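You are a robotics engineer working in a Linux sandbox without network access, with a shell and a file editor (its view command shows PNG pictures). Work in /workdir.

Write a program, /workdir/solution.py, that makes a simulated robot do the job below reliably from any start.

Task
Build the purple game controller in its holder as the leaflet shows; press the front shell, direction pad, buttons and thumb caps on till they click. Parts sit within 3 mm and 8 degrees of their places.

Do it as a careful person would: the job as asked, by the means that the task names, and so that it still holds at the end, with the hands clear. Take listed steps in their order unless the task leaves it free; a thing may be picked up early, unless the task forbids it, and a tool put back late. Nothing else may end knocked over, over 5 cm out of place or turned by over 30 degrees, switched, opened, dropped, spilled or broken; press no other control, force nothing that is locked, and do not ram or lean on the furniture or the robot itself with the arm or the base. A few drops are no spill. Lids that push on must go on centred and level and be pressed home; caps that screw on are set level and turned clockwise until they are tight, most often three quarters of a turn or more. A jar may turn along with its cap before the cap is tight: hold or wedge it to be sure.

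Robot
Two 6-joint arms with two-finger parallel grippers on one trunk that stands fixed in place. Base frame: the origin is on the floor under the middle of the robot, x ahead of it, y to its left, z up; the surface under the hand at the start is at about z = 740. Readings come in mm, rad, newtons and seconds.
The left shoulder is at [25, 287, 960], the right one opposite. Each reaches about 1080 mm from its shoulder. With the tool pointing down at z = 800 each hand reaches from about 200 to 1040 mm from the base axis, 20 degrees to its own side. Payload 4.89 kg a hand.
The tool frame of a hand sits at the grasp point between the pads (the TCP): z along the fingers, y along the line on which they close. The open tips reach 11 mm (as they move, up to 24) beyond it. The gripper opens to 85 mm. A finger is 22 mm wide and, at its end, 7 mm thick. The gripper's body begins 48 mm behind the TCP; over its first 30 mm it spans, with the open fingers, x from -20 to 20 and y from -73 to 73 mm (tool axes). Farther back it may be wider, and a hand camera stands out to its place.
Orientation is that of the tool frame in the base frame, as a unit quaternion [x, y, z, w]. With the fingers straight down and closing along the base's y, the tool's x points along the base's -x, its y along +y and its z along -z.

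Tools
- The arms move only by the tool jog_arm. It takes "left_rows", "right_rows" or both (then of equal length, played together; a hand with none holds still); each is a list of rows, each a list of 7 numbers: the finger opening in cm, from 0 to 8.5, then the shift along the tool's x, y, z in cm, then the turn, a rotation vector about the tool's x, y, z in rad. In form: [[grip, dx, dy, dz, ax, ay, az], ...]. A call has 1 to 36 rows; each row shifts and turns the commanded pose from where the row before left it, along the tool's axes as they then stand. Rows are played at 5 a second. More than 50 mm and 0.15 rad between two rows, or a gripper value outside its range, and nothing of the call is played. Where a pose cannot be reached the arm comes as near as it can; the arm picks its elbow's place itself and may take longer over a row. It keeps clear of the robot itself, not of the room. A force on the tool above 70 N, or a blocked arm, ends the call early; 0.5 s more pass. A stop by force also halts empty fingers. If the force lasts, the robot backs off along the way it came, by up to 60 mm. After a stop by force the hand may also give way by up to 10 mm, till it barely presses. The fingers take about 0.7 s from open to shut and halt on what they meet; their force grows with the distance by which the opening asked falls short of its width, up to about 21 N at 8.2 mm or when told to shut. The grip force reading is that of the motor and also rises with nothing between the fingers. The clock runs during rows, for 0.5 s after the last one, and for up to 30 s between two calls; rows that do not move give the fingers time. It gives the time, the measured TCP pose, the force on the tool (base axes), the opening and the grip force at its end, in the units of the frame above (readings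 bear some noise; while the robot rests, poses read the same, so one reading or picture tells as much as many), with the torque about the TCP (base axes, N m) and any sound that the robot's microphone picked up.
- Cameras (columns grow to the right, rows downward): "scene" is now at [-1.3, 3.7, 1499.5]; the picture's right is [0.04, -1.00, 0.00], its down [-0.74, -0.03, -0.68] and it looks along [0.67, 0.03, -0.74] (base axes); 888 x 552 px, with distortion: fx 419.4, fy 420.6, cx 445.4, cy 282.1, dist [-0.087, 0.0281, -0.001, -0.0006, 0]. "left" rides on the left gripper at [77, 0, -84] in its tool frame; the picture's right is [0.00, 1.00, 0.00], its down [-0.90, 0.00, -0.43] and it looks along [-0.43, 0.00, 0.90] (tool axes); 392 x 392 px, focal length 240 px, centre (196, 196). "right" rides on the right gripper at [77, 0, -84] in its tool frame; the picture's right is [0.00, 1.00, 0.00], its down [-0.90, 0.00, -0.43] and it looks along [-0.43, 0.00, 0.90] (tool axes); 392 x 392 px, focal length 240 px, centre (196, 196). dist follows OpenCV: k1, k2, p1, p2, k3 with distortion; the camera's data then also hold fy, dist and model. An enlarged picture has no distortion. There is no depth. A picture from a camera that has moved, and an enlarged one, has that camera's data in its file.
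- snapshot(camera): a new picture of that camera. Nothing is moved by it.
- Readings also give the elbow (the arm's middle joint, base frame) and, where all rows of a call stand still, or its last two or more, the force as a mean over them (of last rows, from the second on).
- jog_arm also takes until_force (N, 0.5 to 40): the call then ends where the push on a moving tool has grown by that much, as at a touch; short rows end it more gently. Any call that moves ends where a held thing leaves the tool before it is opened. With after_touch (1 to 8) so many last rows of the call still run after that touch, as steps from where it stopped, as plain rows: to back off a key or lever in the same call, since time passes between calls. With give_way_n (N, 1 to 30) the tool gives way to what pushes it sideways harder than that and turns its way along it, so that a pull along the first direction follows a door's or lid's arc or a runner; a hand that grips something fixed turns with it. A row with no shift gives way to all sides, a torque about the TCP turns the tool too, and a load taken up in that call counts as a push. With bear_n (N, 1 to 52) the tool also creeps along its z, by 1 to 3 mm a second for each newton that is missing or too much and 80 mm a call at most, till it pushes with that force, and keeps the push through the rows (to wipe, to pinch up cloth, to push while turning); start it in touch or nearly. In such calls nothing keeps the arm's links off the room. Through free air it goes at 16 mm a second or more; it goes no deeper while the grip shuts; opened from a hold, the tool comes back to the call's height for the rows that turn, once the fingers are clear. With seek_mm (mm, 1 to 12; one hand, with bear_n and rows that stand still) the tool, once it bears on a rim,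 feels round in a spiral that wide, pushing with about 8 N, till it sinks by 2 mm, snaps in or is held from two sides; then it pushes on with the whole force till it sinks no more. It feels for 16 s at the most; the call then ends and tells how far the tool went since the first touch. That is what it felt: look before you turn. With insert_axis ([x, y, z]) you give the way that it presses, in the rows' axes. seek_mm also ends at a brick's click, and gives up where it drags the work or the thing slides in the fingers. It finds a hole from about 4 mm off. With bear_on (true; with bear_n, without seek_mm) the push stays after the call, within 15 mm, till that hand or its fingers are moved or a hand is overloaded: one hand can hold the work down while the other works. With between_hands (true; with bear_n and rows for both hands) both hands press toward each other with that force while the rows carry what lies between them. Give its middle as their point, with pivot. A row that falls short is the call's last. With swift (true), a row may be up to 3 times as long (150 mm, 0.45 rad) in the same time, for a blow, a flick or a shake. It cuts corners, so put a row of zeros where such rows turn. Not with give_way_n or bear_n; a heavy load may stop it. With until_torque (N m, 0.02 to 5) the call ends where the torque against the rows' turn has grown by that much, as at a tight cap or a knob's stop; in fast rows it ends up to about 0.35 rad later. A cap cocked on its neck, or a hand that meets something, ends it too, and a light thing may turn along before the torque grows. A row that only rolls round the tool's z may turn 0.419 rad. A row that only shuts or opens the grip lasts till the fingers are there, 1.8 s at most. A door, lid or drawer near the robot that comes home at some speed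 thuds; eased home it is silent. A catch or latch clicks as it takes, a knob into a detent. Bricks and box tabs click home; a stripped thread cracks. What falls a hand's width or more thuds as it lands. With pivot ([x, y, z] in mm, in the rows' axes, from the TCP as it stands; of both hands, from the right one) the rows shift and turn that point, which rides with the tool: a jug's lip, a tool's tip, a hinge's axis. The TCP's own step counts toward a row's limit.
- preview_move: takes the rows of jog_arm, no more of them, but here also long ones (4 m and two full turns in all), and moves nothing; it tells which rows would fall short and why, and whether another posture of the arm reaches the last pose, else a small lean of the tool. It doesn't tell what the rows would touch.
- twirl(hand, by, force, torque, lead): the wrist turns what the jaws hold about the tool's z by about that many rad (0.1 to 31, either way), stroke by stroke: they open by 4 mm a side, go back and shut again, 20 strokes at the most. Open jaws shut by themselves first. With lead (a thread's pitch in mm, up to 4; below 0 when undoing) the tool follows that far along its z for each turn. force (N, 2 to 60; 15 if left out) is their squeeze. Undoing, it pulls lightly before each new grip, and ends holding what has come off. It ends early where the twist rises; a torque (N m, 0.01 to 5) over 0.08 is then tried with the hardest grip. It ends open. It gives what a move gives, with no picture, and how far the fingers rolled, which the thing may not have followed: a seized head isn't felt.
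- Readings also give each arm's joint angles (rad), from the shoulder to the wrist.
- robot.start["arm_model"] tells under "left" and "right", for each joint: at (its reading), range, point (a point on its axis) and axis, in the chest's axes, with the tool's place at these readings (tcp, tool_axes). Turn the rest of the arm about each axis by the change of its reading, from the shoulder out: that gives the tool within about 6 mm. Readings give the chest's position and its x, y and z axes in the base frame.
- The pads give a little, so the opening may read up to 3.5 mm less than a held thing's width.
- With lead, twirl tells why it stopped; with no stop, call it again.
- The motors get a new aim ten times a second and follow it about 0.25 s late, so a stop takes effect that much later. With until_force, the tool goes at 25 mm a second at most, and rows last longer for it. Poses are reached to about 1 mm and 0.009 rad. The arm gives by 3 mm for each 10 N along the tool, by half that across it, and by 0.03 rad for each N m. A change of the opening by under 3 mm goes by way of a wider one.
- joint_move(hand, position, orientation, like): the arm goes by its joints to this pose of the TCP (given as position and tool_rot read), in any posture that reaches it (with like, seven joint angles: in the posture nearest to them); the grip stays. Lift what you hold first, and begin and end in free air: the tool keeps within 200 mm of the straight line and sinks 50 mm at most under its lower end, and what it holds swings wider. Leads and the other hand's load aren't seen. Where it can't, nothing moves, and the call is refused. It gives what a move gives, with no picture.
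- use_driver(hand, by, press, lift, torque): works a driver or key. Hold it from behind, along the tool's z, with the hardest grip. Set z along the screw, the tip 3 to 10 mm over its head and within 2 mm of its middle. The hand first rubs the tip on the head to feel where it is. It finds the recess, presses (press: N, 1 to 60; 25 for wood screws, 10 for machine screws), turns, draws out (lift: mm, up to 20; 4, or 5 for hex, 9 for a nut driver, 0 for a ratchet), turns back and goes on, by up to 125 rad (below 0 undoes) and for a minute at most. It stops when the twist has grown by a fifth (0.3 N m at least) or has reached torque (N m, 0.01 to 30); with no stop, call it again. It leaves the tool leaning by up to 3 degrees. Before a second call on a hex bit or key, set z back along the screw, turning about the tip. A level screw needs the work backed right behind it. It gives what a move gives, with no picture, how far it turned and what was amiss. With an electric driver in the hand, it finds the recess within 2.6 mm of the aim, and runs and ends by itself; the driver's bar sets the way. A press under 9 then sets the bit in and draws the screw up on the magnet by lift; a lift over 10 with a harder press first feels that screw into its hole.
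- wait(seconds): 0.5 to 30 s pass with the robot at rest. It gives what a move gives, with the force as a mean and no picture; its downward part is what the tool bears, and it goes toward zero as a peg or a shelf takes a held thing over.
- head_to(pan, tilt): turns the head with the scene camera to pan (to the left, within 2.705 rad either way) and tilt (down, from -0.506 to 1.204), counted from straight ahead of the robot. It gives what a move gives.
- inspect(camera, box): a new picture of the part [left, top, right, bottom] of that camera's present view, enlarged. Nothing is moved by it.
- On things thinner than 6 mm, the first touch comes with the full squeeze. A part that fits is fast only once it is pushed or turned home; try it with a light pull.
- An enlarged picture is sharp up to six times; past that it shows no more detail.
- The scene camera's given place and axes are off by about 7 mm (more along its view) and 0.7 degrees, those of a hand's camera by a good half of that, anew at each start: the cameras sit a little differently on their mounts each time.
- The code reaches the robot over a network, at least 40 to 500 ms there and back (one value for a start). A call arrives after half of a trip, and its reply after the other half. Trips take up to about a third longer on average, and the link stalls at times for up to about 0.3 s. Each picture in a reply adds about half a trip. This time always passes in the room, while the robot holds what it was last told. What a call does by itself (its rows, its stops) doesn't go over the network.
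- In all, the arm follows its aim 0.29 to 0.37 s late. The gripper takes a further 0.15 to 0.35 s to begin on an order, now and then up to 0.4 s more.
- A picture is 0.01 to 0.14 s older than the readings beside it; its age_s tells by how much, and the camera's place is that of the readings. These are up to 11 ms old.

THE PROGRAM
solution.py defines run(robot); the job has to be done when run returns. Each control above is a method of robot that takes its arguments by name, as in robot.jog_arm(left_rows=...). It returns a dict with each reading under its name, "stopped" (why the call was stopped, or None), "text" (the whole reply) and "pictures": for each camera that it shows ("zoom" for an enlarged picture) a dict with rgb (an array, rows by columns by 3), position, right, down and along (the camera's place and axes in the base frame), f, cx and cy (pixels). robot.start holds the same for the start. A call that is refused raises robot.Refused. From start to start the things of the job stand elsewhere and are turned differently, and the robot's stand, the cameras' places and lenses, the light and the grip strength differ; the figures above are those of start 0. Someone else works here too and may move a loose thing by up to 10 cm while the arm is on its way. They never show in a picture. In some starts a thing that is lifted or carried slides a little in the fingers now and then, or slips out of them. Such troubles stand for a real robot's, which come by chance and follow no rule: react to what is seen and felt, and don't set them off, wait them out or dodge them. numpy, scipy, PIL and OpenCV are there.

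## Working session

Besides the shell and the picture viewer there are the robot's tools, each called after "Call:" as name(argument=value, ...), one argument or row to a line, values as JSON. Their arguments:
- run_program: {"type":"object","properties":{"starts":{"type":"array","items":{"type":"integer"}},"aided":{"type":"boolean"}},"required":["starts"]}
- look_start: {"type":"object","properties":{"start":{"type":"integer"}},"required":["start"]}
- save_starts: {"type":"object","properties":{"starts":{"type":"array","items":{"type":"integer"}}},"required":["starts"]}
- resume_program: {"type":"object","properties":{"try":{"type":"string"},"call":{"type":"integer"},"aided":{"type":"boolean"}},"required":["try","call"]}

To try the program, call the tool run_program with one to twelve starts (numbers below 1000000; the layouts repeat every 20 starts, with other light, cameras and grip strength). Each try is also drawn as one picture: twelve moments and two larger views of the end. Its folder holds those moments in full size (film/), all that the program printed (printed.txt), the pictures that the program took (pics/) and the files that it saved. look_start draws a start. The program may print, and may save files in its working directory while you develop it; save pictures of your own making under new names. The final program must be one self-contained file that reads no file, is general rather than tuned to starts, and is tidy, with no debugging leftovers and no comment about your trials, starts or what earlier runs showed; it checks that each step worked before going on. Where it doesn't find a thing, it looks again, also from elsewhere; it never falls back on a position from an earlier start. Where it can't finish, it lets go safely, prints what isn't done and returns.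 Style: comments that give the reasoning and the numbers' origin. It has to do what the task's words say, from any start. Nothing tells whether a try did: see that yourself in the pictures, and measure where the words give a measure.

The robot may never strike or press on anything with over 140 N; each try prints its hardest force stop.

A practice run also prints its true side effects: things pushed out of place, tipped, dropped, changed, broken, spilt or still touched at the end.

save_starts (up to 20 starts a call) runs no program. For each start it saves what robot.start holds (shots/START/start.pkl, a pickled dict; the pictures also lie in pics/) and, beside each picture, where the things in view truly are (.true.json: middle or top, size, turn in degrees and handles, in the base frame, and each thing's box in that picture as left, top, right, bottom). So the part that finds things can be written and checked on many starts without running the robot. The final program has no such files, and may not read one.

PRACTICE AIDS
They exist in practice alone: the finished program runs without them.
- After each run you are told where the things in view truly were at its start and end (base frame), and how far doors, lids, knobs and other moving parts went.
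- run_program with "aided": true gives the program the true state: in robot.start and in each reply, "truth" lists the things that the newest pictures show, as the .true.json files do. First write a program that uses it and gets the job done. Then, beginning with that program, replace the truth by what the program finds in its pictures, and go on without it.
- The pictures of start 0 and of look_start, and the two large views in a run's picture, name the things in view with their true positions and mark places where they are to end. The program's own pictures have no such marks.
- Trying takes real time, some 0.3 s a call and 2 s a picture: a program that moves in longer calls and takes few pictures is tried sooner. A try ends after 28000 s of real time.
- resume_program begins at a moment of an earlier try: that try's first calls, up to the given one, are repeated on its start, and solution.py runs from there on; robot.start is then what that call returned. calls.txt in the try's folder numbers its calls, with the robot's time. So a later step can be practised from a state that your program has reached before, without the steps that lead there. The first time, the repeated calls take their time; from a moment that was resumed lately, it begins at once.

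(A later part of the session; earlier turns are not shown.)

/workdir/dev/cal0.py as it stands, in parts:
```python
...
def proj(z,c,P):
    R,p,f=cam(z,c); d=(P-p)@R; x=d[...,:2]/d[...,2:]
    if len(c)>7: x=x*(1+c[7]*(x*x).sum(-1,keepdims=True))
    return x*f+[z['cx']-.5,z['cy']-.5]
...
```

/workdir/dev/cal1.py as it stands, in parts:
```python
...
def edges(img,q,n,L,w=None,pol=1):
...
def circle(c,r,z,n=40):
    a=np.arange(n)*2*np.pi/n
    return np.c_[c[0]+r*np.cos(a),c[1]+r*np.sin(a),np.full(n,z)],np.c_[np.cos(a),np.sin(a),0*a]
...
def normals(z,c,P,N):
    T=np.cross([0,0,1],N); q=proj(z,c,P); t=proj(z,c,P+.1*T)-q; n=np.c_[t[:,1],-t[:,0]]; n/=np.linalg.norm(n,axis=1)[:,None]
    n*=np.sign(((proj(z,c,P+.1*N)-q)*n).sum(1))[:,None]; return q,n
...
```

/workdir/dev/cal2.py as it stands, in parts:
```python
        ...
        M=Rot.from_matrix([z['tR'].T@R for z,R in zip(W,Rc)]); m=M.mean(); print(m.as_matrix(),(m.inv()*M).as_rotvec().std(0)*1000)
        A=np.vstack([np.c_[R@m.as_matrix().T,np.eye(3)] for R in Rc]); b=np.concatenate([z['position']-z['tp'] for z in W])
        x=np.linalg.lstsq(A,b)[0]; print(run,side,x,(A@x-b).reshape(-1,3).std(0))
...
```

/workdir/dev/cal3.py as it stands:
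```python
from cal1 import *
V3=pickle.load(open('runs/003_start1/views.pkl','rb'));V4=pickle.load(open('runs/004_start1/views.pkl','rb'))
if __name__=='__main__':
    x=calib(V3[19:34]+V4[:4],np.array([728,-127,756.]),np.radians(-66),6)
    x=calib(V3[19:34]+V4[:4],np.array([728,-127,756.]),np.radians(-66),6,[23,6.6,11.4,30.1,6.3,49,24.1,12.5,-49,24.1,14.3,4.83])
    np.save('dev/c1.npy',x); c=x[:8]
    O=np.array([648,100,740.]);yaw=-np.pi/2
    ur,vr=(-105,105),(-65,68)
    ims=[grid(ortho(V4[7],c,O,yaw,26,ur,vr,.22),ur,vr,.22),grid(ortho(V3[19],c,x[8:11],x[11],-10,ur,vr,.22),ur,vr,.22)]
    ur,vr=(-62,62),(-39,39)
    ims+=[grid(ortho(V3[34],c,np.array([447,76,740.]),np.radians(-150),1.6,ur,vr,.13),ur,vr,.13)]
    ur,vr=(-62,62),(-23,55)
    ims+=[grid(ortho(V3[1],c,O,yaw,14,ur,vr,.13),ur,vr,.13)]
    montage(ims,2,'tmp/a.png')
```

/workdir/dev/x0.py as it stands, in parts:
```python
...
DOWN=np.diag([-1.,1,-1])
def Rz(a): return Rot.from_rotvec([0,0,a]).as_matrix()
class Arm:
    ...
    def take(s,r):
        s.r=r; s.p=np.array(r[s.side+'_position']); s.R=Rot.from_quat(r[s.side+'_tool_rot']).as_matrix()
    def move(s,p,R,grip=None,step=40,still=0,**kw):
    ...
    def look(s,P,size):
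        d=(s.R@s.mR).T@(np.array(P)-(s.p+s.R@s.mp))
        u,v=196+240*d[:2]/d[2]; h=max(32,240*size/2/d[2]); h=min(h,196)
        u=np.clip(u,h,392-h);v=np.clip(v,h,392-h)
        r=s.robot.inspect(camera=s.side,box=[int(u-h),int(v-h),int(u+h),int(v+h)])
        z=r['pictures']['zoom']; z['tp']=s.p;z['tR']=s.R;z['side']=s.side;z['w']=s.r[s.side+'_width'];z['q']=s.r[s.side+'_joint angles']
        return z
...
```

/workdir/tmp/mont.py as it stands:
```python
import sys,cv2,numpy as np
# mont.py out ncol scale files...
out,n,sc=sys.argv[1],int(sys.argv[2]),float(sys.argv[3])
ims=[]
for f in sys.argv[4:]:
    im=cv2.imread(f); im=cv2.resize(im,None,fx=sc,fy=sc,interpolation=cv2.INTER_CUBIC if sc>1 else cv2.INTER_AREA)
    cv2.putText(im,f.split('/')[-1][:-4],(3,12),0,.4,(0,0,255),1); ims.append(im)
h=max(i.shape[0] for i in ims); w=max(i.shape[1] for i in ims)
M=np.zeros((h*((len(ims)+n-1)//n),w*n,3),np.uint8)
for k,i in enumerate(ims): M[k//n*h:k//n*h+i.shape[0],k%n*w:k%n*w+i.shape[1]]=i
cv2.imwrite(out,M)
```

View /workdir/tmp/a.png

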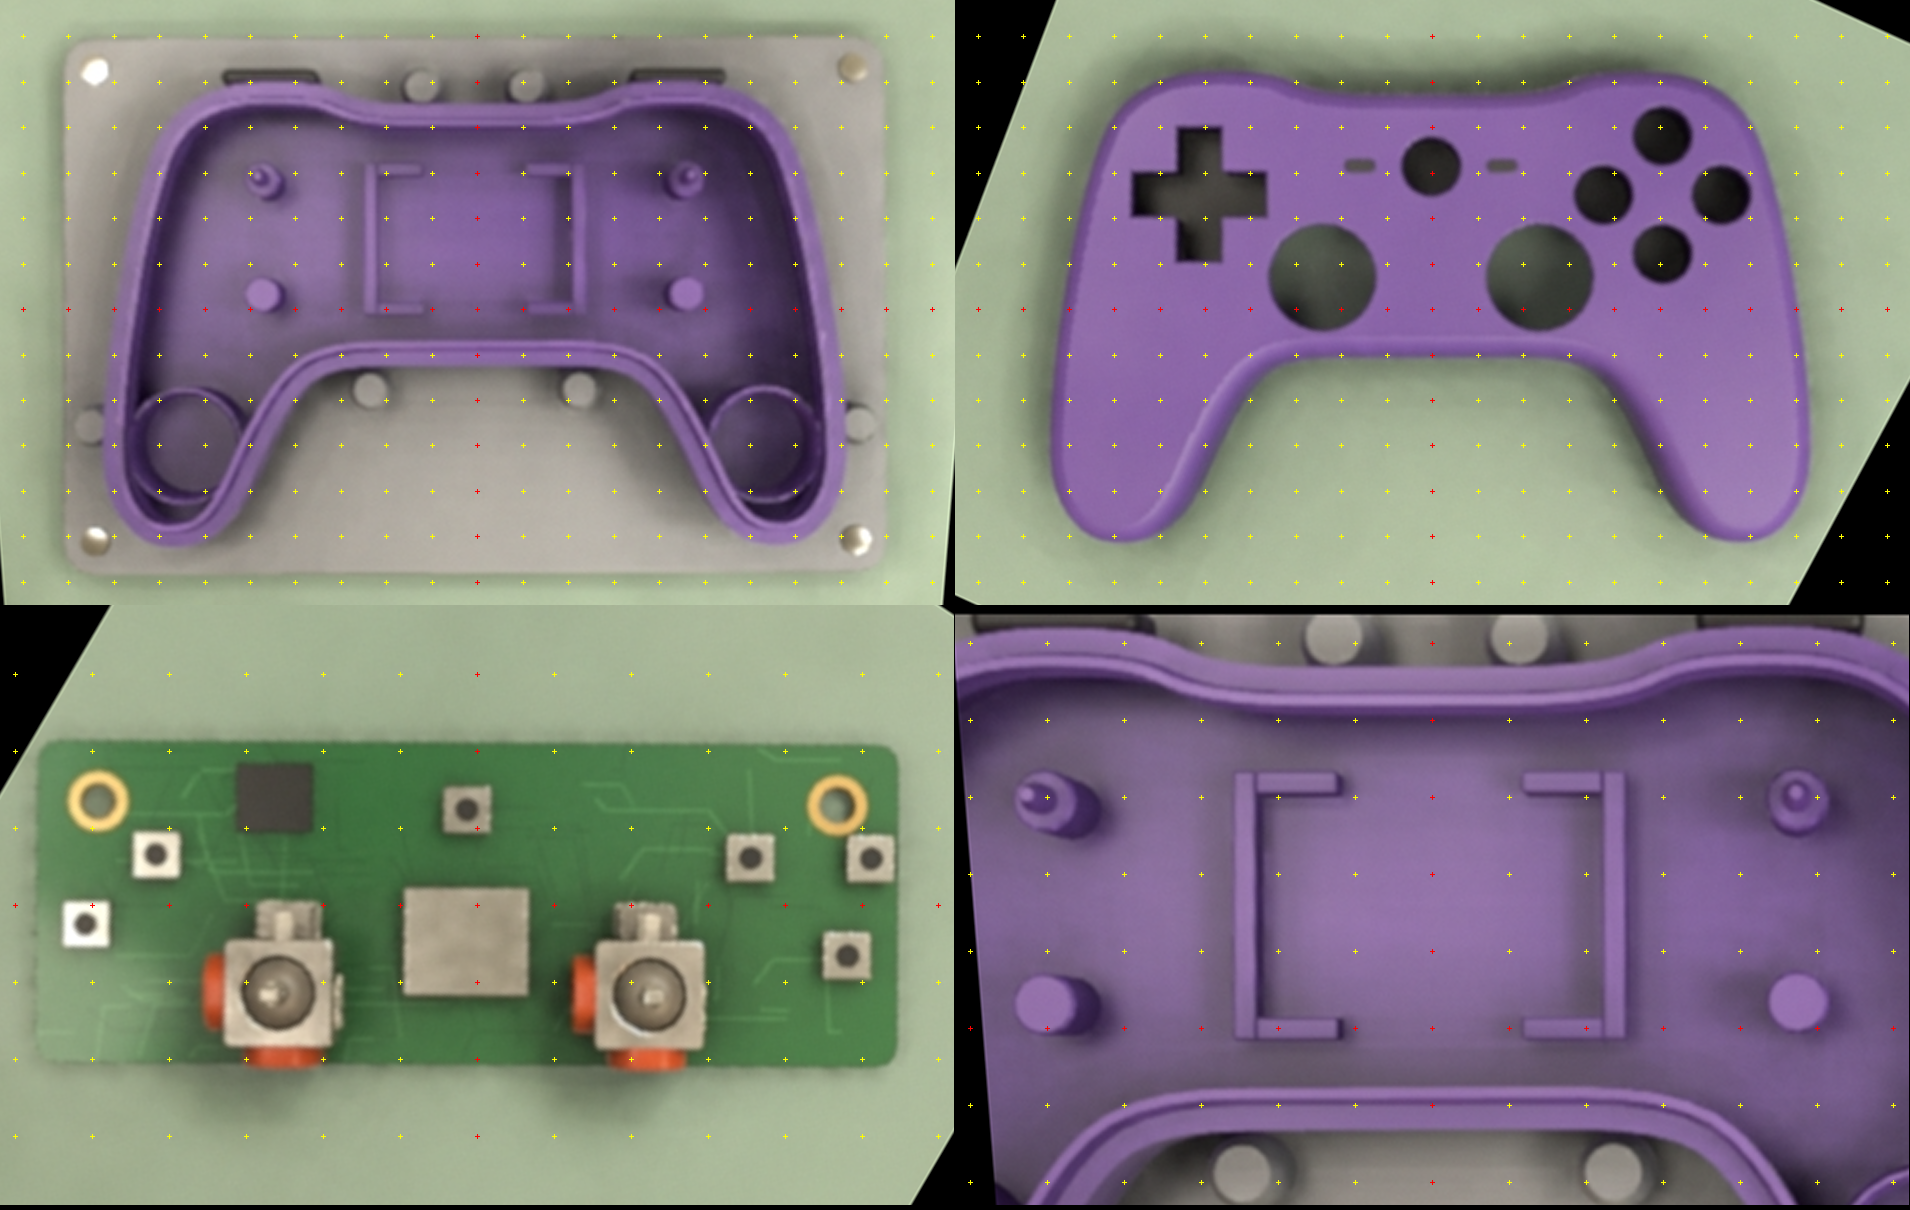

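```bash
cd /workdir; cat > dev/cal4.py <<'E'
from cal3 import *
from scipy.interpolate import CubicSpline
xF=np.load('dev/c1.npy'); c=xF[:8]
def fit(Vs,fn,x,Ls,w=None,pol=1,vis=None,thr=1.5,prior=None,name=''):
    x=np.array(x,float);x0=x.copy(); prior=np.zeros(len(x))+.01 if prior is None else np.array(prior)
    for Lmm in Ls:
        P,N=fn(x);obs=[]
        for z in Vs:
            q,n=normals(z,c,P,N); sc=z['f']/np.linalg.norm(z['position']-P.mean(0))
            e,b=edges(z['rgb'],q,n,max(1.5,Lmm*sc),w,pol)
            ray=P-cam(z,c)[1]; ray/=np.linalg.norm(ray,axis=1)[:,None]; d=(ray*N).sum(1)
            ok=(b>thr)&(True if vis is None else vis(d))
            if ok.any(): obs.append((z,ok,e[ok],n[ok],sc))
        def res(x):
            P,_=fn(x); return np.concatenate([((proj(z,c,P[ok])-e)*n).sum(1)/sc for z,ok,e,n,sc in obs]+[(x-x0)*prior])
        r=least_squares(res,x,loss='cauchy',f_scale=Lmm/4,x_scale='jac'); x=r.x
    print(name,x.round(2),'mad',np.median(abs(r.fun)).round(3),len(r.fun)); return x
half=np.array([(0,47.3),(10,47.3),(18,47.3),(24,47.7),(31,50),(38,52),(46,52.3),(54,51.7),(62,49),(69,43),(73.5,34),(77,21),(80,3),(82.3,-15),(83.4,-30),(82,-41),(76,-49),(68,-51.5),(60,-48),(54,-39),(48.5,-27),(43,-18),(36,-12.3),(28,-10.6),(20,-10.6),(10,-10.6),(0,-10.6)])*[.99,.99]-[0,.4]
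def spl(h):
    p=np.vstack([h,(h*[-1,1])[-2::-1]]); t=np.r_[0,np.cumsum(np.linalg.norm(np.diff(p,axis=0),axis=1))]
    return CubicSpline(t/t[-1],p,bc_type='periodic'),t/t[-1]
s0,t0=spl(half); T=s0(t0[:len(half)],1); T/=np.linalg.norm(T,axis=1)[:,None]; N0=np.c_[-T[:,1],T[:,0]]
def outline(h,n=200):
    s,_=spl(h);t=np.arange(n)/n;T=s(t,1);T/=np.linalg.norm(T,axis=1)[:,None]
    return np.c_[s(t),np.zeros(n)],np.c_[-T[:,1],T[:,0],np.zeros(n)]
def cat(ps): return np.vstack([p[0] for p in ps]),np.vstack([p[1] for p in ps])
def line(a,b,z,n,k=8):
    t=np.linspace(0,1,k)[:,None]; return np.c_[np.array(a)*(1-t)+np.array(b)*t,np.full(k,z)],np.tile([*n,0],(k,1))
def rect(u,v,a,b,z,k=6,m=.8): return cat([line((u+s*a,v-m*b),(u+s*a,v+m*b),z,(s,0),k) for s in(1,-1)]+[line((u-m*a,v+s*b),(u+m*a,v+s*b),z,(0,s),k) for s in(1,-1)])
if __name__=='__main__':
    HV=V3[:19]+V4[4:19]
    def f(x):
        P,N=outline(half+N0*x[4:,None]); R=Rz(np.radians(x[3])); return P@R.T+x[:3],N@R.T
    G=np.array([0,1,0.])
    x=fit(HV,f,[647.5,100,762,-90]+[0]*len(half),[3,2,1,.7,.6],G,1,lambda d:(d>.05)&(d<.45),3,[100,0,0,0]+[.1]*len(half),'rim')
    h=half+N0*x[4:,None]; P,_=outline(h); mid=(P[:,1].max()+P[:,1].min())/2; print(P.min(0),P.max(0)); h[:,1]-=mid; print(h.round(2).tolist())
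    R=Rz(np.radians(x[3])); O=np.r_[x[:2],740]+R@[0,mid,0]; print(O)
    W=lambda pn:(pn[0]@R.T+O,pn[1]@R.T)
    fit(HV,lambda x:W(cat([circle((s*x[0],x[1]),x[2],x[3]) for s in(1,-1)])),[48,3.5,3.7,17],[1.5,1,.6,.5],G,-1,name='posts')
    fit(HV,lambda x:W(cat([circle((s*x[0],x[1]),x[2],x[3]) for s in(1,-1)])),[48,29.5,3.7,17],[1,.6,.5],G,-1,name='pinposts')
    fit(HV,lambda x:W(cat([circle((s*x[0],x[1]),x[2],x[3]) for s in(1,-1)])),[65.5,-30.5,12,18],[1.5,1,.6,.5],G,1,name='ring in')
    fit(HV,lambda x:W(cat([line((s*x[0],3),(s*x[0],29),x[3],(s,0)) for s in(1,-1)]+[line((s*13,x[1]+t*x[2]),(s*21,x[1]+t*x[2]),x[3],(0,t)) for s in(1,-1) for t in(1,-1)])),[23,16.5,15,11],[1.2,.8,.6,.5],G,1,name='bay in')
    fit(HV,lambda x:W(rect(x[0],x[1],x[2],x[3],x[4],20)),[0,0,98,63,4],[3,2,1,.6],None,1,lambda d:d>.05,name='plate')
    def lip(x):
        P,N=outline(h); return W((P-N*x[0]+[0,0,x[1]],N))
    fit(HV,lip,[4.2,25],[1.5,1,.6,.5],G,-1,name='lip in')
    fit(HV,lip,[2.6,25],[1,.6,.5],G,-1,lambda d:d<-.1,name='lip out')
    R=Rz(xF[11]);O=np.r_[xF[8:10],740];FV=V3[19:34]+V4[:4]
    def fo(x):
        P,N=outline(h); return W((P+N*x[0]+x[1:4],N))
    fit(FV,fo,[0,0,0,0],[2,1,.6,.5],G,1,lambda d:d<-.05,name='front outline')
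    BV=V3[34:38]
    def br(x):
        global R,O
        R=Rz(np.radians(x[2]));O=np.r_[x[:2],740]; return W(rect(0,0,x[3],x[4],x[5],20))
    x=fit(BV,br,[448,76.5,-150,56,21,1.6],[2,1,.6,.5],None,1,lambda d:d>.02,name='board');br(x)
    Rd=np.array([1,0,0.])
    fit(BV,lambda x:W(cat([circle((s*x[0]+x[4],x[1]),x[2],x[3]) for s in(1,-1)])),[48,13.3,3.8,1.6,0],[1,.6,.5],Rd,-1,name='gold out')
    fit(BV,lambda x:W(cat([circle((s*x[0]+x[4],x[1]),x[2],x[3]) for s in(1,-1)])),[48,13.3,2.3,1.6,0],[.6,.5],Rd,1,name='gold in')
    fit(BV,lambda x:W(rect(*x)),[0,-5,8,7,4],[1.5,1,.6,.5],Rd,-1,lambda d:d>-.1,name='can')
    fit(BV,lambda x:W(rect(*x)),[-25,13.5,5,4.5,2.5],[1.5,1,.6,.5],G,1,lambda d:d>-.1,name='chip')
    for p in [(0,12.5),(-40,6),(-49,-3),(36.5,6),(52,6),(49,-6.5)]: fit(BV,lambda x:W(circle(x[:2],x[2],x[3])),[*p,1.5,4],[1,.6,.5],Rd,1,lambda d:d>-.1,name='switch')
    for s in (1,-1): fit(BV,lambda x:W(rect(*x)),[s*23,-11,6.5,6.5,12],[1.5,1,.6,.5],np.array([0,0,1.]),-1,name='stick')
E
python3 dev/cal4.py
```

```text
rim [647.5   98.48 763.39 -89.73   0.85   0.29  -0.52  -4.82   0.3    2.61   2.38   2.46  -1.63  -2.36  -2.57  -2.39  -1.98  -1.88  -2.15  -2.24  -1.18   0.59
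  -0.87  -0.01   0.41  -0.29  -1.61  -2.76   0.06   0.67   0.63] mad 0.127 1149
[-80.428 -51.885   0.   ] [80.428 53.914  0.   ]
[[0.0, 46.26], [9.9, 45.7], [17.82, 44.89], [24.65, 41.07], [30.59, 48.36], [37.21, 52.65], [45.6, 52.74], [53.87, 52.19], [60.6, 45.66], [66.42, 39.73], [70.34, 31.39], [73.89, 18.89], [77.24, 1.28], [79.61, -16.47], [80.42, -31.14], [79.08, -41.23], [74.56, -48.96], [67.29, -52.99], [59.98, -48.28], [53.46, -40.02], [47.65, -28.32], [42.79, -19.05], [36.31, -12.13], [27.87, -9.16], [19.8, -11.97], [9.9, -12.58], [0.0, -12.54]]
[648.515  98.484 740.   ]
posts [46.08  2.9   3.62 18.33] mad 0.116 1288
pinposts [46.52 29.13  3.61 17.64] mad 0.134 1031
ring in [ 64.88 -30.79  12.01  20.68] mad 0.216 890
bay in [20.75 16.   14.88 11.83] mad 0.115 860
plate [-2.    0.67 97.97 63.7   3.62] mad 0.186 1094
lip in [ 3.68 25.66] mad 0.171 1933
lip out [ 3.72 25.19] mad 0.118 707
front outline [ 1.74 -0.01 -0.06  0.23] mad 0.135 507
board [ 448.21   76.49 -150.28   55.96   21.05    1.63] mad 0.042 244
gold out [47.94 13.04  3.86  2.06  0.05] mad 0.04 325
gold in [47.94 13.06  2.32  1.99  0.02] mad 0.054 325
can [-0.02 -4.94  7.96  6.92  4.19] mad 0.043 71
chip [-25.05  13.52   4.96   4.61   2.72] mad 0.024 65
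switch [-0.01 12.05  1.44  4.27] mad 0.03 111
switch [-39.94   6.09   1.4    4.24] mad 0.046 97
switch [-48.97  -2.91   1.37   4.2 ] mad 0.045 96
switch [36.47  6.06  1.45  4.27] mad 0.03 104
switch [51.97  6.05  1.45  4.26] mad 0.048 99
switch [48.97 -6.46  1.48  4.14] mad 0.042 101
stick [ 22.97 -11.35   6.68   6.6   12.79] mad 0.054 89
stick [-23.04 -11.37   6.66   6.55  12.66] mad 0.05 91
```

```bash
cd /workdir; sed -i 's/x=fit(HV,f,\[647.5,100,762,-90\]+\[0\]\*len(half),\[3,2,1,.7,.6\]/x=fit(HV,f,[647,100.7,762,-90]+[0]*len(half),[3,2,1.5],G,1,lambda d:(d>.05)\&(d<.45),3,[0,0,0,0]+[10]*len(half),"r0")\n    x=fit(HV,f,x,[1.2,1,.7,.6]/' dev/cal4.py; sed -i 's/\[48,3.5,3.7,17\]/[48,4.5,3.7,18]/; s/\[48,29.5,3.7,17\]/[48,31,3.7,18]/; s/\[65.5,-30.5,12,18\]/[65,-29.5,11.7,21]/; s/\[23,16.5,15,11\]/[22.6,17.5,14.7,12]/' dev/cal4.py; python3 dev/cal4.py | head -17
```

```text
r0 [646.75 100.6  762.91 -89.85   0.01   1.42   0.01  -3.93  -0.01   3.02   3.41   2.83   0.02   0.02  -0.04  -0.01   0.39   0.45   0.22  -0.26  -0.18   0.03
   0.02  -2.12  -1.91  -2.27  -3.2   -0.01   0.32   0.     0.  ] mad 0.211 1209
rim [646.75 100.63 762.61 -89.84   1.02   1.26   0.63  -3.88  -0.2    3.31   3.37   3.67   0.38   0.15   0.01   0.11   0.53   0.58   0.26  -0.2   -0.08   0.07
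   1.28  -1.66  -1.78  -2.31  -3.11   0.15   0.48   0.06   0.09] mad 0.117 1124
[-82.848 -51.462   0.   ] [82.848 54.895  0.   ]
[[0.0, 45.73], [9.9, 45.97], [17.82, 45.34], [24.48, 41.29], [30.76, 47.19], [37.1, 52.63], [45.62, 53.03], [54.07, 52.69], [61.56, 46.73], [68.43, 40.55], [72.78, 31.55], [76.34, 18.7], [79.72, 0.93], [82.06, -16.9], [82.82, -31.81], [80.99, -42.64], [75.19, -50.56], [67.32, -53.17], [58.55, -50.6], [54.96, -40.02], [49.61, -28.07], [44.36, -18.47], [36.93, -11.46], [27.71, -12.76], [19.81, -13.09], [9.9, -12.67], [0.0, -12.7]]
[648.463 100.636 740.   ]
posts [48.1   3.02  3.63 18.2 ] mad 0.13 2112
pinposts [48.11 29.34  3.7  18.13] mad 0.139 1463
ring in [ 65.02 -30.81  11.93  20.73] mad 0.15 1221
bay in [22.79 16.07 14.87 11.88] mad 0.134 1143
plate [ 0.12  0.72 98.03 63.76  3.46] mad 0.187 1095
lip in [ 3.98 25.78] mad 0.16 2228
lip out [ 3.62 25.69] mad 0.107 482
front outline [-0.13 -0.14  1.93 -0.13] mad 0.108 350
board [ 448.21   76.49 -150.28   55.96   21.05    1.63] mad 0.042 244
gold out [47.94 13.04  3.86  2.06  0.05] mad 0.04 325
```

```bash
cd /workdir; cat > dev/cal5.py <<'E'
from cal4 import *
HV=V3[:19]+V4[4:19];FV=V3[19:34]+V4[:4]
G=np.array([0,1,0.]);PU=np.array([-.3,1,-.7])
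R=Rz(xF[11]);O=np.r_[xF[8:10],740]
W=lambda pn:(pn[0]@R.T+O,pn[1]@R.T)
half+=[0,.2]
def fo(x):
    P,N=outline(half+N0*x[1:,None]); return W((P+[0,0,x[0]],N))
x=fit(FV,fo,[0]+[0]*len(half),[1.5,1,.6,.5],PU,1,lambda d:d<-.02,1,[0]+[.3]*len(half),name='front outline')
hf=half+N0*x[1:,None]; print(hf.round(2).tolist())
def f(x):
    P,N=outline(hf+N0*x[4:,None]); R=Rz(np.radians(x[3])); return P@R.T+x[:3],N@R.T
x=fit(HV,f,[646.8,100.6,762.6,-89.85]+[0]*len(half),[1,.7,.6],PU,1,lambda d:(d>.05)&(d<.45),2,[0,0,0,0]+[1]*len(half),'rim')
h=hf+N0*x[4:,None];print(h.round(2).tolist())
R=Rz(np.radians(x[3])); O=np.r_[x[:2],740]
fit(HV,lambda x:W(cat([circle((s*x[0],x[1]),x[2],x[3]) for s in(1,-1)])),[48,4.5,3.7,18],[1,.6,.5],G,-1,name='posts')
fit(HV,lambda x:W(cat([circle((s*x[0],x[1]),x[2],x[3]) for s in(1,-1)])),[48,31,3.7,18],[1,.6,.5],G,-1,name='pinposts')
fit(HV,lambda x:W(cat([circle((s*x[0],x[1]),x[2],x[3]) for s in(1,-1)])),[65,-29,12,21],[1,.6,.5],G,1,name='ring in')
fit(HV,lambda x:W(cat([line((s*x[0],5),(s*x[0],29),x[3],(s,0)) for s in(1,-1)]+[line((s*13,x[1]+t*x[2]),(s*21,x[1]+t*x[2]),x[3],(0,t)) for s in(1,-1) for t in(1,-1)])),[23,18,15,12],[.8,.6,.5],G,1,name='bay in')
fit(HV,lambda x:W(rect(x[0],x[1],x[2],x[3],x[4],20)),[0,2,98,63,4],[2,1,.6],np.array([-.5,1,-.5]),1,lambda d:d>.05,name='plate')
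fit(HV,lambda x:W(cat([circle((s*x[0],x[1]+t*x[4]),x[2],x[3]) for s in(1,-1) for t in(1,-1)])),[90.5,2.3,3.3,4.5,56],[1.5,1,.6,.5],name='screws')
for p in [(24,-17.5),(12,51.5),(88,-25.5)]: fit(HV,lambda x:W(cat([circle((s*x[0],x[1]),x[2],x[3]) for s in(1,-1)])),[*p,3.6,14],[1.5,1,.6,.5],G,-1,name='pegs')
E
python3 dev/cal5.py; grep -ho '"name": "purple back shell[^}]*' shots/2/pics/*.true.json
```

```text
front outline [-0.19  0.01  0.12  0.68  0.81  0.95  0.43 -0.07  0.22  0.22  0.14 -0.09 -0.11  0.3   0.13 -0.43 -0.74 -0.62 -0.49  0.81  1.49  1.25  1.6   1.09  0.44  0.03
  0.    0.01] mad 0.055 742
[[0.0, 46.63], [9.9, 46.75], [17.82, 47.3], [23.61, 47.82], [30.36, 50.19], [37.55, 51.7], [45.54, 51.5], [53.5, 51.2], [61.49, 48.51], [68.42, 42.46], [72.68, 33.43], [76.12, 20.57], [79.5, 2.81], [81.61, -15.04], [82.14, -29.91], [80.49, -40.54], [74.88, -48.2], [67.35, -50.69], [58.87, -48.32], [52.12, -39.45], [46.89, -27.48], [41.34, -19.03], [35.19, -13.37], [27.7, -11.13], [19.8, -10.73], [9.9, -10.7], [0.0, -10.7]]
rim [646.74 100.69 762.25 -89.84   0.43   0.25  -0.04   0.03  -0.05   0.14   0.56   0.28  -0.02   0.11   0.26   0.4    0.41   0.61   0.81   0.69   0.7    0.73
   0.82   0.9    0.98   0.89   0.76   0.71   0.56   0.53   0.42] mad 0.072 1904
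[[0.0, 47.07], [9.9, 47.0], [17.82, 47.27], [23.6, 47.85], [30.37, 50.14], [37.53, 51.84], [45.55, 52.07], [53.54, 51.47], [61.48, 48.49], [68.51, 42.52], [72.92, 33.52], [76.51, 20.65], [79.91, 2.87], [82.22, -14.97], [82.95, -29.89], [81.14, -40.77], [75.29, -48.78], [67.31, -51.42], [58.32, -48.94], [51.3, -39.83], [46.01, -27.91], [40.65, -19.6], [34.87, -14.06], [27.66, -11.83], [19.81, -11.28], [9.9, -11.23], [0.0, -11.12]]
posts [48.12  4.75  3.63 18.13] mad 0.134 2111
pinposts [48.18 30.76  3.72 17.79] mad 0.158 1737
ring in [ 65.09 -29.19  12.03  20.78] mad 0.163 1224
bay in [22.82 17.79 14.91 11.78] mad 0.141 1170
plate [-0.02  2.59 98.51 64.24  2.86] mad 0.104 1039
screws [90.19  2.78  3.5   4.9  56.06] mad 0.181 2531
pegs [ 24.14 -17.12   3.71  13.7 ] mad 0.106 1914
pegs [12.07 52.72  3.59 13.53] mad 0.145 1530
pegs [ 88.44 -25.28   3.63  14.07] mad 0.131 952
"name": "purple back shell", "centre": [698.0, 50.0, 755.0], "size": [165.0, 107.0, 21.0], "yaw": -90.0, "tilt": 0, "foot_top_z": [745.0, 766.0], "box": [42, 210, 129, 257]
"name": "purple back shell", "centre": [698.0, 50.0, 755.0], "size": [165.0, 107.0, 21.0], "yaw": -90.0, "tilt": 0, "foot_top_z": [745.0, 766.0], "box": [246, 202, 353, 261]
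"name": "purple back shell", "centre": [698.0, 50.0, 755.0], "size": [165.0, 107.0, 21.0], "yaw": -90.0, "tilt": 0, "foot_top_z": [745.0, 766.0], "box": [387, 248, 449, 280]
```

```bash
cd /workdir
cat > dev/cal6.py <<'E'
from cal4 import *
s,co=.4305,.9026
MR=np.array([[0,-co,-s],[1,0,0],[0,-s,co]]);MP=np.array([76.8,0,-84.4])
def back(z,uv,n,d):
    R,p,f=cam(z,c); r=R@np.r_[(np.array(uv)-[z['cx']-.5,z['cy']-.5])/f,1]
    R0,p0,_=cam(z,np.zeros(8)); tR=R0@MR.T; tp=p0-tR@MP
    r=tR.T@r;p=tR.T@(p-tp); return p+r*(d-p@n)/(r@n)
ims=[]
for z in V4[-7:]:
    R0,p0,_=cam(z,np.zeros(8)); tR=R0@MR.T; tp=p0-tR@MP
    w=z['w']; res=.1
    Y,Z=np.meshgrid(np.arange(-60,60.01,res),np.arange(-30,35,res))
    q=proj(z,c,np.stack([Y*0+11,Y,Z],-1)@tR.T+tp).astype('f'); im=cv2.remap(z['rgb'],q[...,0],q[...,1],cv2.INTER_CUBIC,borderMode=1)
    g=im[...,1].astype('f'); o=[]
    for sg in(-1,1):
        col=int((sg*(w/2+4)+60)/res); pr=ndi.gaussian_filter1d(g[:,col-10:col+10].mean(1),2,order=1); k=pr[350:].argmax()+350; tip=-30+k*res
        pr=ndi.gaussian_filter1d(g[k-12:k-5].mean(0),2,order=1); a=pr[col-60:col].argmin()+col-60;b=pr[col:col+60].argmax()+col
        o+=[round(tip,1),round(a*res-60,1),round(b*res-60,1)]
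    print(w,np.array(o))
z=V4[-7]
for uv in [(103,190),(121,215),(86,55)]: print(back(z,(391-uv[0],391-uv[1]),np.array([1,0,0]),7.5))
# side profiles of small parts
cl=np.zeros(8)
ims=[]
for i,P in ((40,[498,208]),(43,[501,265]),(52,[455,172]),(49,[570,235])):
    z=V3[i]; d=np.r_[P,740]-z['position']; d[2]=0; d/=np.linalg.norm(d); print(i,z['f'],np.linalg.norm(np.r_[P,750]-z['position']),z['position'][2])
E
python3 dev/cal6.py; python3 - <<'E'
import cv2,numpy as np,pickle
a=cv2.imread('/workdir/runs/002_start0/pics/002_zoom.png')[90:280,470:730]; b=cv2.imread('/workdir/runs/002_start0/pics/003_zoom.png')[90:280,440:700]
V=pickle.load(open('/workdir/runs/003_start1/views.pkl','rb'))
top=cv2.resize(np.hstack([a,b]),None,fx=3,fy=3,interpolation=cv2.INTER_CUBIC)
bot=cv2.resize(np.hstack([V[i]['rgb'][::-1,::-1,::-1][40:330,30:290] for i in(40,43,52)]),None,fx=2,fy=2,interpolation=cv2.INTER_CUBIC)
cv2.imwrite('/workdir/tmp/a.png',np.vstack([top,bot]))
E
```

```text
0.0 [18.9 -6.   0.5 18.7 -1.   5.3]
12.2 [ 19.2 -12.8  -6.2  19.1   5.5  15.9]
20.0 [ 19.  -16.8 -10.   19.    9.3  19.8]
27.8 [ 18.6 -20.7 -13.8  18.8  13.2  19.9]
44.9 [ 16.7 -29.1 -22.   16.7  21.2  28.3]
59.9 [ 13.7 -36.5 -29.   13.9  28.4  35.8]
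84.7 [  6.  -48.8 -40.9   6.2  40.3  48.1]
[ 7.5   11.738  9.767]
[ 7.5    9.827 15.098]
[  7.5    11.534 -13.164]
40 1469.8 171.54037425632487 844.0
43 1469.8 170.82350540836003 841.7
52 1469.8 168.04773131464762 838.4
49 1469.8 169.55851497344506 838.8
```

View /workdir/tmp/a.png

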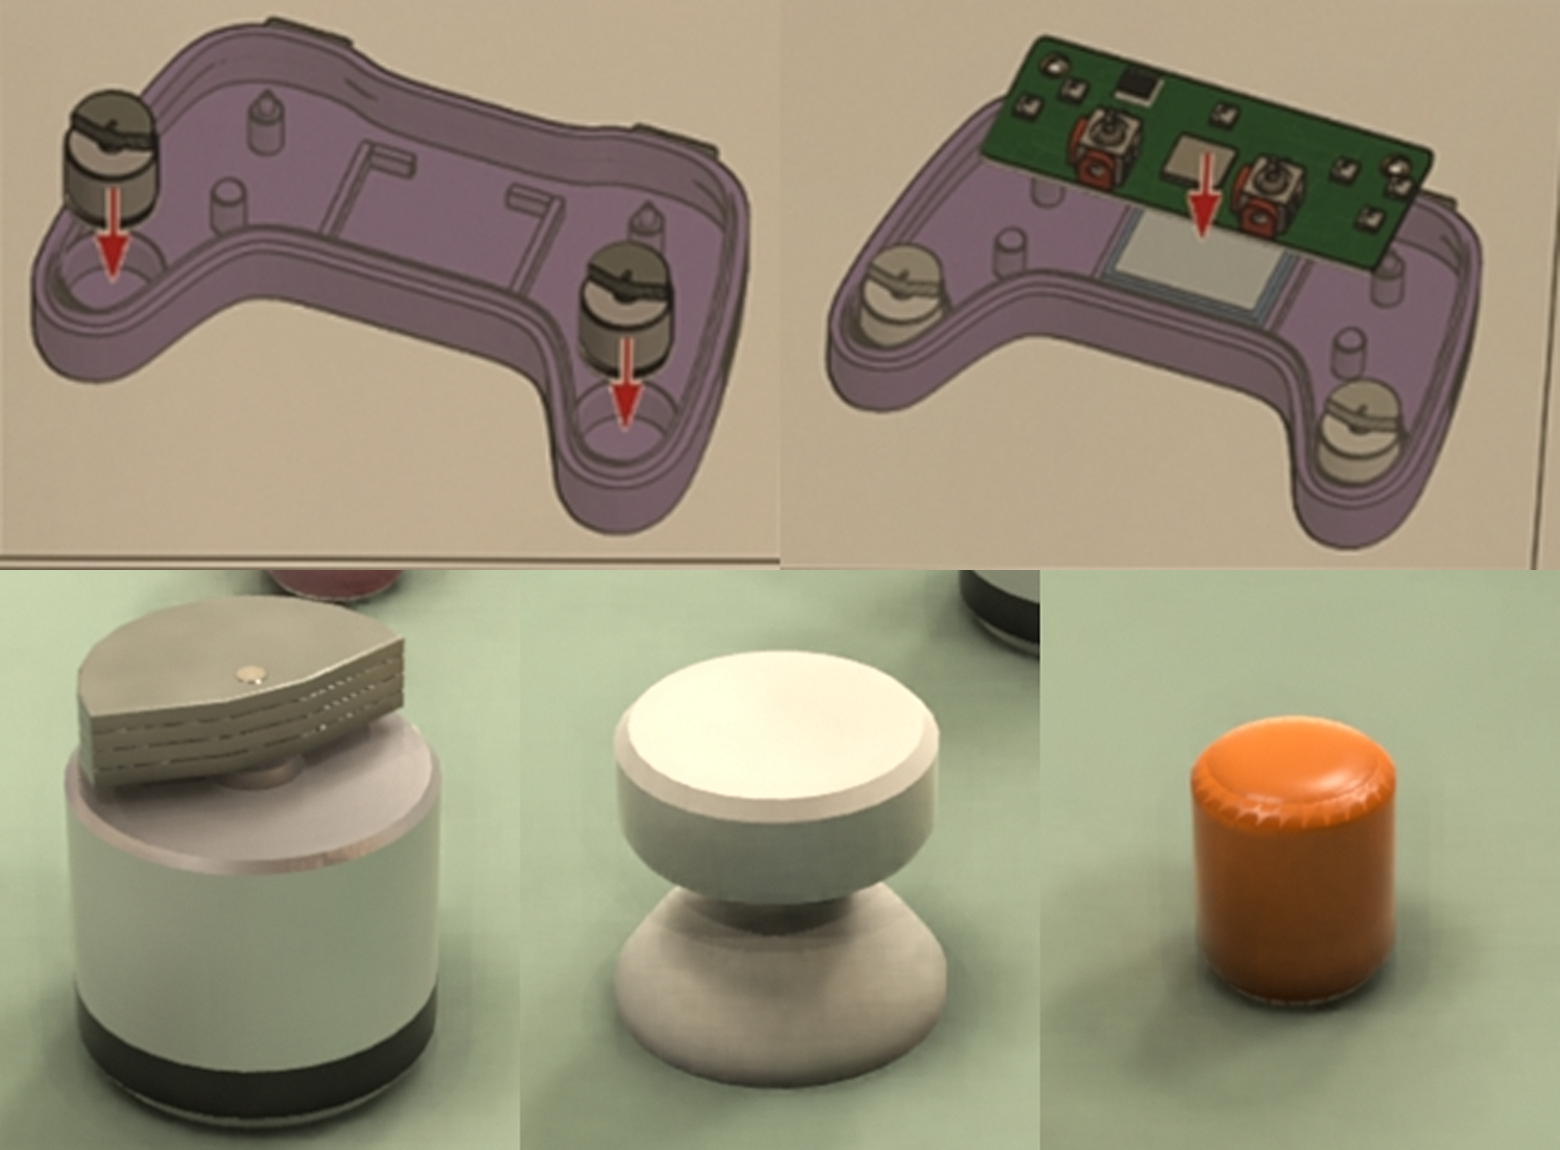

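```bash
cd /workdir; cat dev/x0.py - > solution.py <<'E'
def run(robot):
    R=Arm(robot,'right');L=Arm(robot,'left'); out=[]; log=[]
    L.move([400,520,1000],DOWN); R.move([400,-520,1000],DOWN)
    r=robot.head_to(pan=0.15,tilt=0.85)
    out.append(robot.snapshot(camera='scene')['pictures']['scene'])
    out.append(robot.inspect(camera='scene',box=[244,151,644,400])['pictures']['zoom'])
    R.move([650,60,830],DOWN,12)
    def step(v,**kw):
        r=robot.jog_arm(right_rows=[[1.2,*[float(x) for x in v]]],**kw); R.take(r)
        log.append([*v,*R.p,*Rot.from_matrix(R.R@DOWN.T).as_rotvec(),*r['right_joint angles']])
    for ax in range(6):
        for s in [1]*14+[-1]*14:
            v=np.zeros(6); v[ax]=s*(.02 if ax<3 else .002); step(v)
    L.move([600,230,860],Rz(-1.57)@DOWN@Rot.from_rotvec([0,-.8,0]).as_matrix())
    R.move([600,60,860],DOWN,30)
    out.append(L.look([600,60,860],70))
    L.move([600,330,950],Rz(-1.57)@DOWN@Rot.from_rotvec([0,-.9,0]).as_matrix())
    out.append(L.look([580,60,920],260))
    R.move([600,60,860],Rz(1.57)@DOWN,30)
    out.append(L.look([600,60,920],260))
    out.append(L.look([600,60,860],90))
    print(robot.preview_move(right_rows=[[3,0,60,0,0,0,0]]))
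    print(robot.preview_move(right_rows=[[3,0,1,0,0,0,0]]))
    pickle.dump(out,open('views.pkl','wb')); np.save('log.npy',log)
E
```

```text
(no output)
```

Call:
run_program(
  starts=[1],
)

```text
start 1: the program ran to its end; ended at 173 s after 184 calls; force stops 0; side effects: none; picture: runs/005_start1/film.png
truly, at the start (base frame, mm): rumble motor middle [784.0, 183.0, 752.0], turned 102.0 degrees; rumble motor middle [498.0, 208.0, 752.0], turned -131.0 degrees; battery pack middle [481.0, 315.0, 744.0], turned -171.0 degrees; stick board middle [447.0, 76.0, 750.0], turned -150.0 degrees; purple front shell middle [728.0, -127.0, 748.0], turned -66.0 degrees; white thumb cap middle [724.0, 256.0, 749.0], turned -95.0 degrees; white thumb cap middle [501.0, 265.0, 749.0], turned -54.0 degrees; direction pad middle [570.0, 235.0, 747.0], turned 118.0 degrees; orange face button middle [455.0, 172.0, 747.0], turned -62.0 degrees; teal face button middle [512.0, -1.0, 747.0], turned -14.0 degrees; pink face button middle [515.0, 149.0, 747.0], turned -110.0 degrees; yellow face button middle [555.0, 54.0, 747.0], turned -87.0 degrees; white face button middle [556.0, 147.0, 747.0], turned -72.0 degrees; shaft cover middle [645.0, 455.0, 764.0], turned -90.0 degrees; dust washer middle [581.0, 455.0, 761.0], turned -90.0 degrees; board rest middle [569.0, -100.0, 747.0], turned -90.0 degrees
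truly, at the end (base frame, mm): rumble motor middle [784.0, 183.0, 752.0], turned 102.0 degrees; rumble motor middle [498.0, 208.0, 752.0], turned -131.0 degrees; battery pack middle [481.0, 315.0, 744.0], turned -171.0 degrees; stick board middle [447.0, 76.0, 750.0], turned -150.0 degrees; purple front shell middle [728.0, -127.0, 748.0], turned -66.0 degrees; white thumb cap middle [724.0, 256.0, 749.0], turned -95.0 degrees; white thumb cap middle [501.0, 265.0, 749.0], turned -54.0 degrees; direction pad middle [570.0, 235.0, 747.0], turned 118.0 degrees; orange face button middle [455.0, 172.0, 747.0], turned -62.0 degrees; teal face button middle [512.0, -1.0, 747.0], turned -14.0 degrees; pink face button middle [515.0, 149.0, 747.0], turned -110.0 degrees; yellow face button middle [555.0, 54.0, 747.0], turned -87.0 degrees; white face button middle [556.0, 147.0, 747.0], turned -72.0 degrees; purple back shell middle [648.0, 100.0, 755.0], turned -90.0 degrees; board rest middle [569.0, -100.0, 747.0], turned -90.0 degrees; dust washer middle [581.0, 455.0, 761.0], turned -90.0 degrees
move left 1.9 [ 400.  520. 1000.] err [-0.3  0.  -0.1] [-0.002 -0.004  0.002] [-0.3, 0.3, -0.5] 85.2 None []
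move right 5.0 [ 400. -520. 1000.] err [-1.7  0.3 -1.5] [ 0.004 -0.002  0.002] [-0.2, -0.3, -0.2] 85.1 None []
move right 10.6 [650.  60. 830.] err [ 0.7 -2.3 -1.7] [0.    0.002 0.   ] [0.5, -0.2, 0.0] 11.5 None []
move left 165.6 [600. 230. 860.] err [ 1.4 -0.7  0.2] [-0.0001  0.0003  0.0037] [0.4, 0.5, 0.5] 85.2 None []
move right 167.3 [600.  60. 860.] err [ 0.7  0.  -0.3] [0.002 0.    0.   ] [-0.2, 0.1, 1.5] 29.6 None []
move left 168.9 [600. 330. 950.] err [-0.1 -0.1 -0.1] [ 0.0012 -0.0007  0.0043] [-0.6, 0.5, -0.6] 85.2 None []
move right 172.1 [600.  60. 860.] err [ 0.5 -0.7 -0.4] [ 0.      0.0057 -0.0049] [-0.2, -0.6, 0.6] 29.6 None []
{'stopped': None, 'text': 'every row is in reach', 'every row is in reach': '', 'pictures': {}}
{'stopped': None, 'text': 'every row is in reach', 'every row is in reach': '', 'pictures': {}}
```

```bash
cd /workdir; python3 -c "
import numpy as np,pickle,cv2
np.set_printoptions(suppress=True,precision=1,linewidth=250)
l=np.load('runs/005_start1/log.npy')
for ax in range(6):
    s=l[28*ax:28*ax+28]
    print(ax, ' '.join(f'{x:.1f}' for x in (s[:,6+ax]-(l[0,6+ax].round() if ax<3 else 0))*(1 if ax<3 else 1000)), '| ptp',np.ptp(s[:,6:9],axis=0),np.ptp(s[:,9:12],axis=0)*1000)
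V=pickle.load(open('runs/005_start1/views.pkl','rb'))
a=np.hstack([v['rgb'][:549] for v in V[:2]]); b=np.hstack([v['rgb'][::-1,::-1] for v in V[2:]]); b=cv2.resize(b,(1776,444))
cv2.imwrite('tmp/a.png',np.vstack([a,b])[:,:,::-1])
for v in V[2:]: print(v['f'],v['position'])
"
```

```text
0 0.0 -1.0 -2.0 -1.8 -1.8 -1.8 -1.8 -1.8 -2.8 -2.7 -2.8 -3.2 -4.1 -4.1 -4.1 -4.1 -4.1 -2.8 -2.2 -2.4 -2.4 -2.1 -1.3 -1.4 -1.4 -1.4 -0.6 -0.4 | ptp [4.1 3.1 1.5] [0. 0. 0.]
1 3.3 3.1 3.1 3.1 3.1 4.4 4.4 4.4 4.2 4.2 4.2 4.2 5.3 5.2 5.2 5.2 5.2 5.2 4.3 4.4 4.4 4.4 4.3 4.3 3.3 3.4 3.4 2.4 | ptp [0.5 2.9 1.2] [0. 0. 0.]
2 1.7 1.6 0.5 0.5 0.5 0.5 0.5 -0.3 -0.1 -0.2 -1.1 -1.1 -1.1 -1.1 -1.1 -1.1 -1.2 -1.1 -0.3 -0.2 -0.3 0.8 0.8 1.6 1.6 1.6 1.6 1.6 | ptp [1.3 1.1 2.9] [0. 0. 0.]
3 2.0 2.0 -6.0 -6.0 -6.0 -6.0 -16.0 -16.0 -16.0 -16.0 -16.0 -24.0 -24.0 -24.0 -24.0 -24.0 -24.0 -16.0 -16.0 -16.0 -16.0 -16.0 -8.0 -8.0 -8.0 -8.0 2.0 2.0 | ptp [1.3 1.1 1.2] [26.  6.  0.]
4 0.0 0.0 8.0 8.0 8.0 8.0 8.0 18.0 18.0 18.0 18.0 18.0 26.0 26.0 26.0 26.0 26.0 18.0 18.0 18.0 18.0 8.0 8.0 8.0 8.0 8.0 0.0 0.0 | ptp [1.3 1.5 1.1] [ 4. 26.  0.]
5 0.0 0.0 -8.0 -8.0 -8.0 -8.0 -18.0 -18.0 -18.0 -18.0 -18.0 -26.0 -26.0 -26.0 -26.0 -26.0 -26.0 -18.0 -18.0 -18.0 -18.0 -18.0 -8.0 -8.0 -8.0 -8.0 0.0 0.0 | ptp [1.1 1.4 1.1] [ 0.  0. 26.]
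1469.8 [601.1 345.4 864.5]
573.6 [600.1 445.7 942.2]
570.1 [600.2 445.4 942.5]
1469.8 [600.2 445.4 942.5]
```

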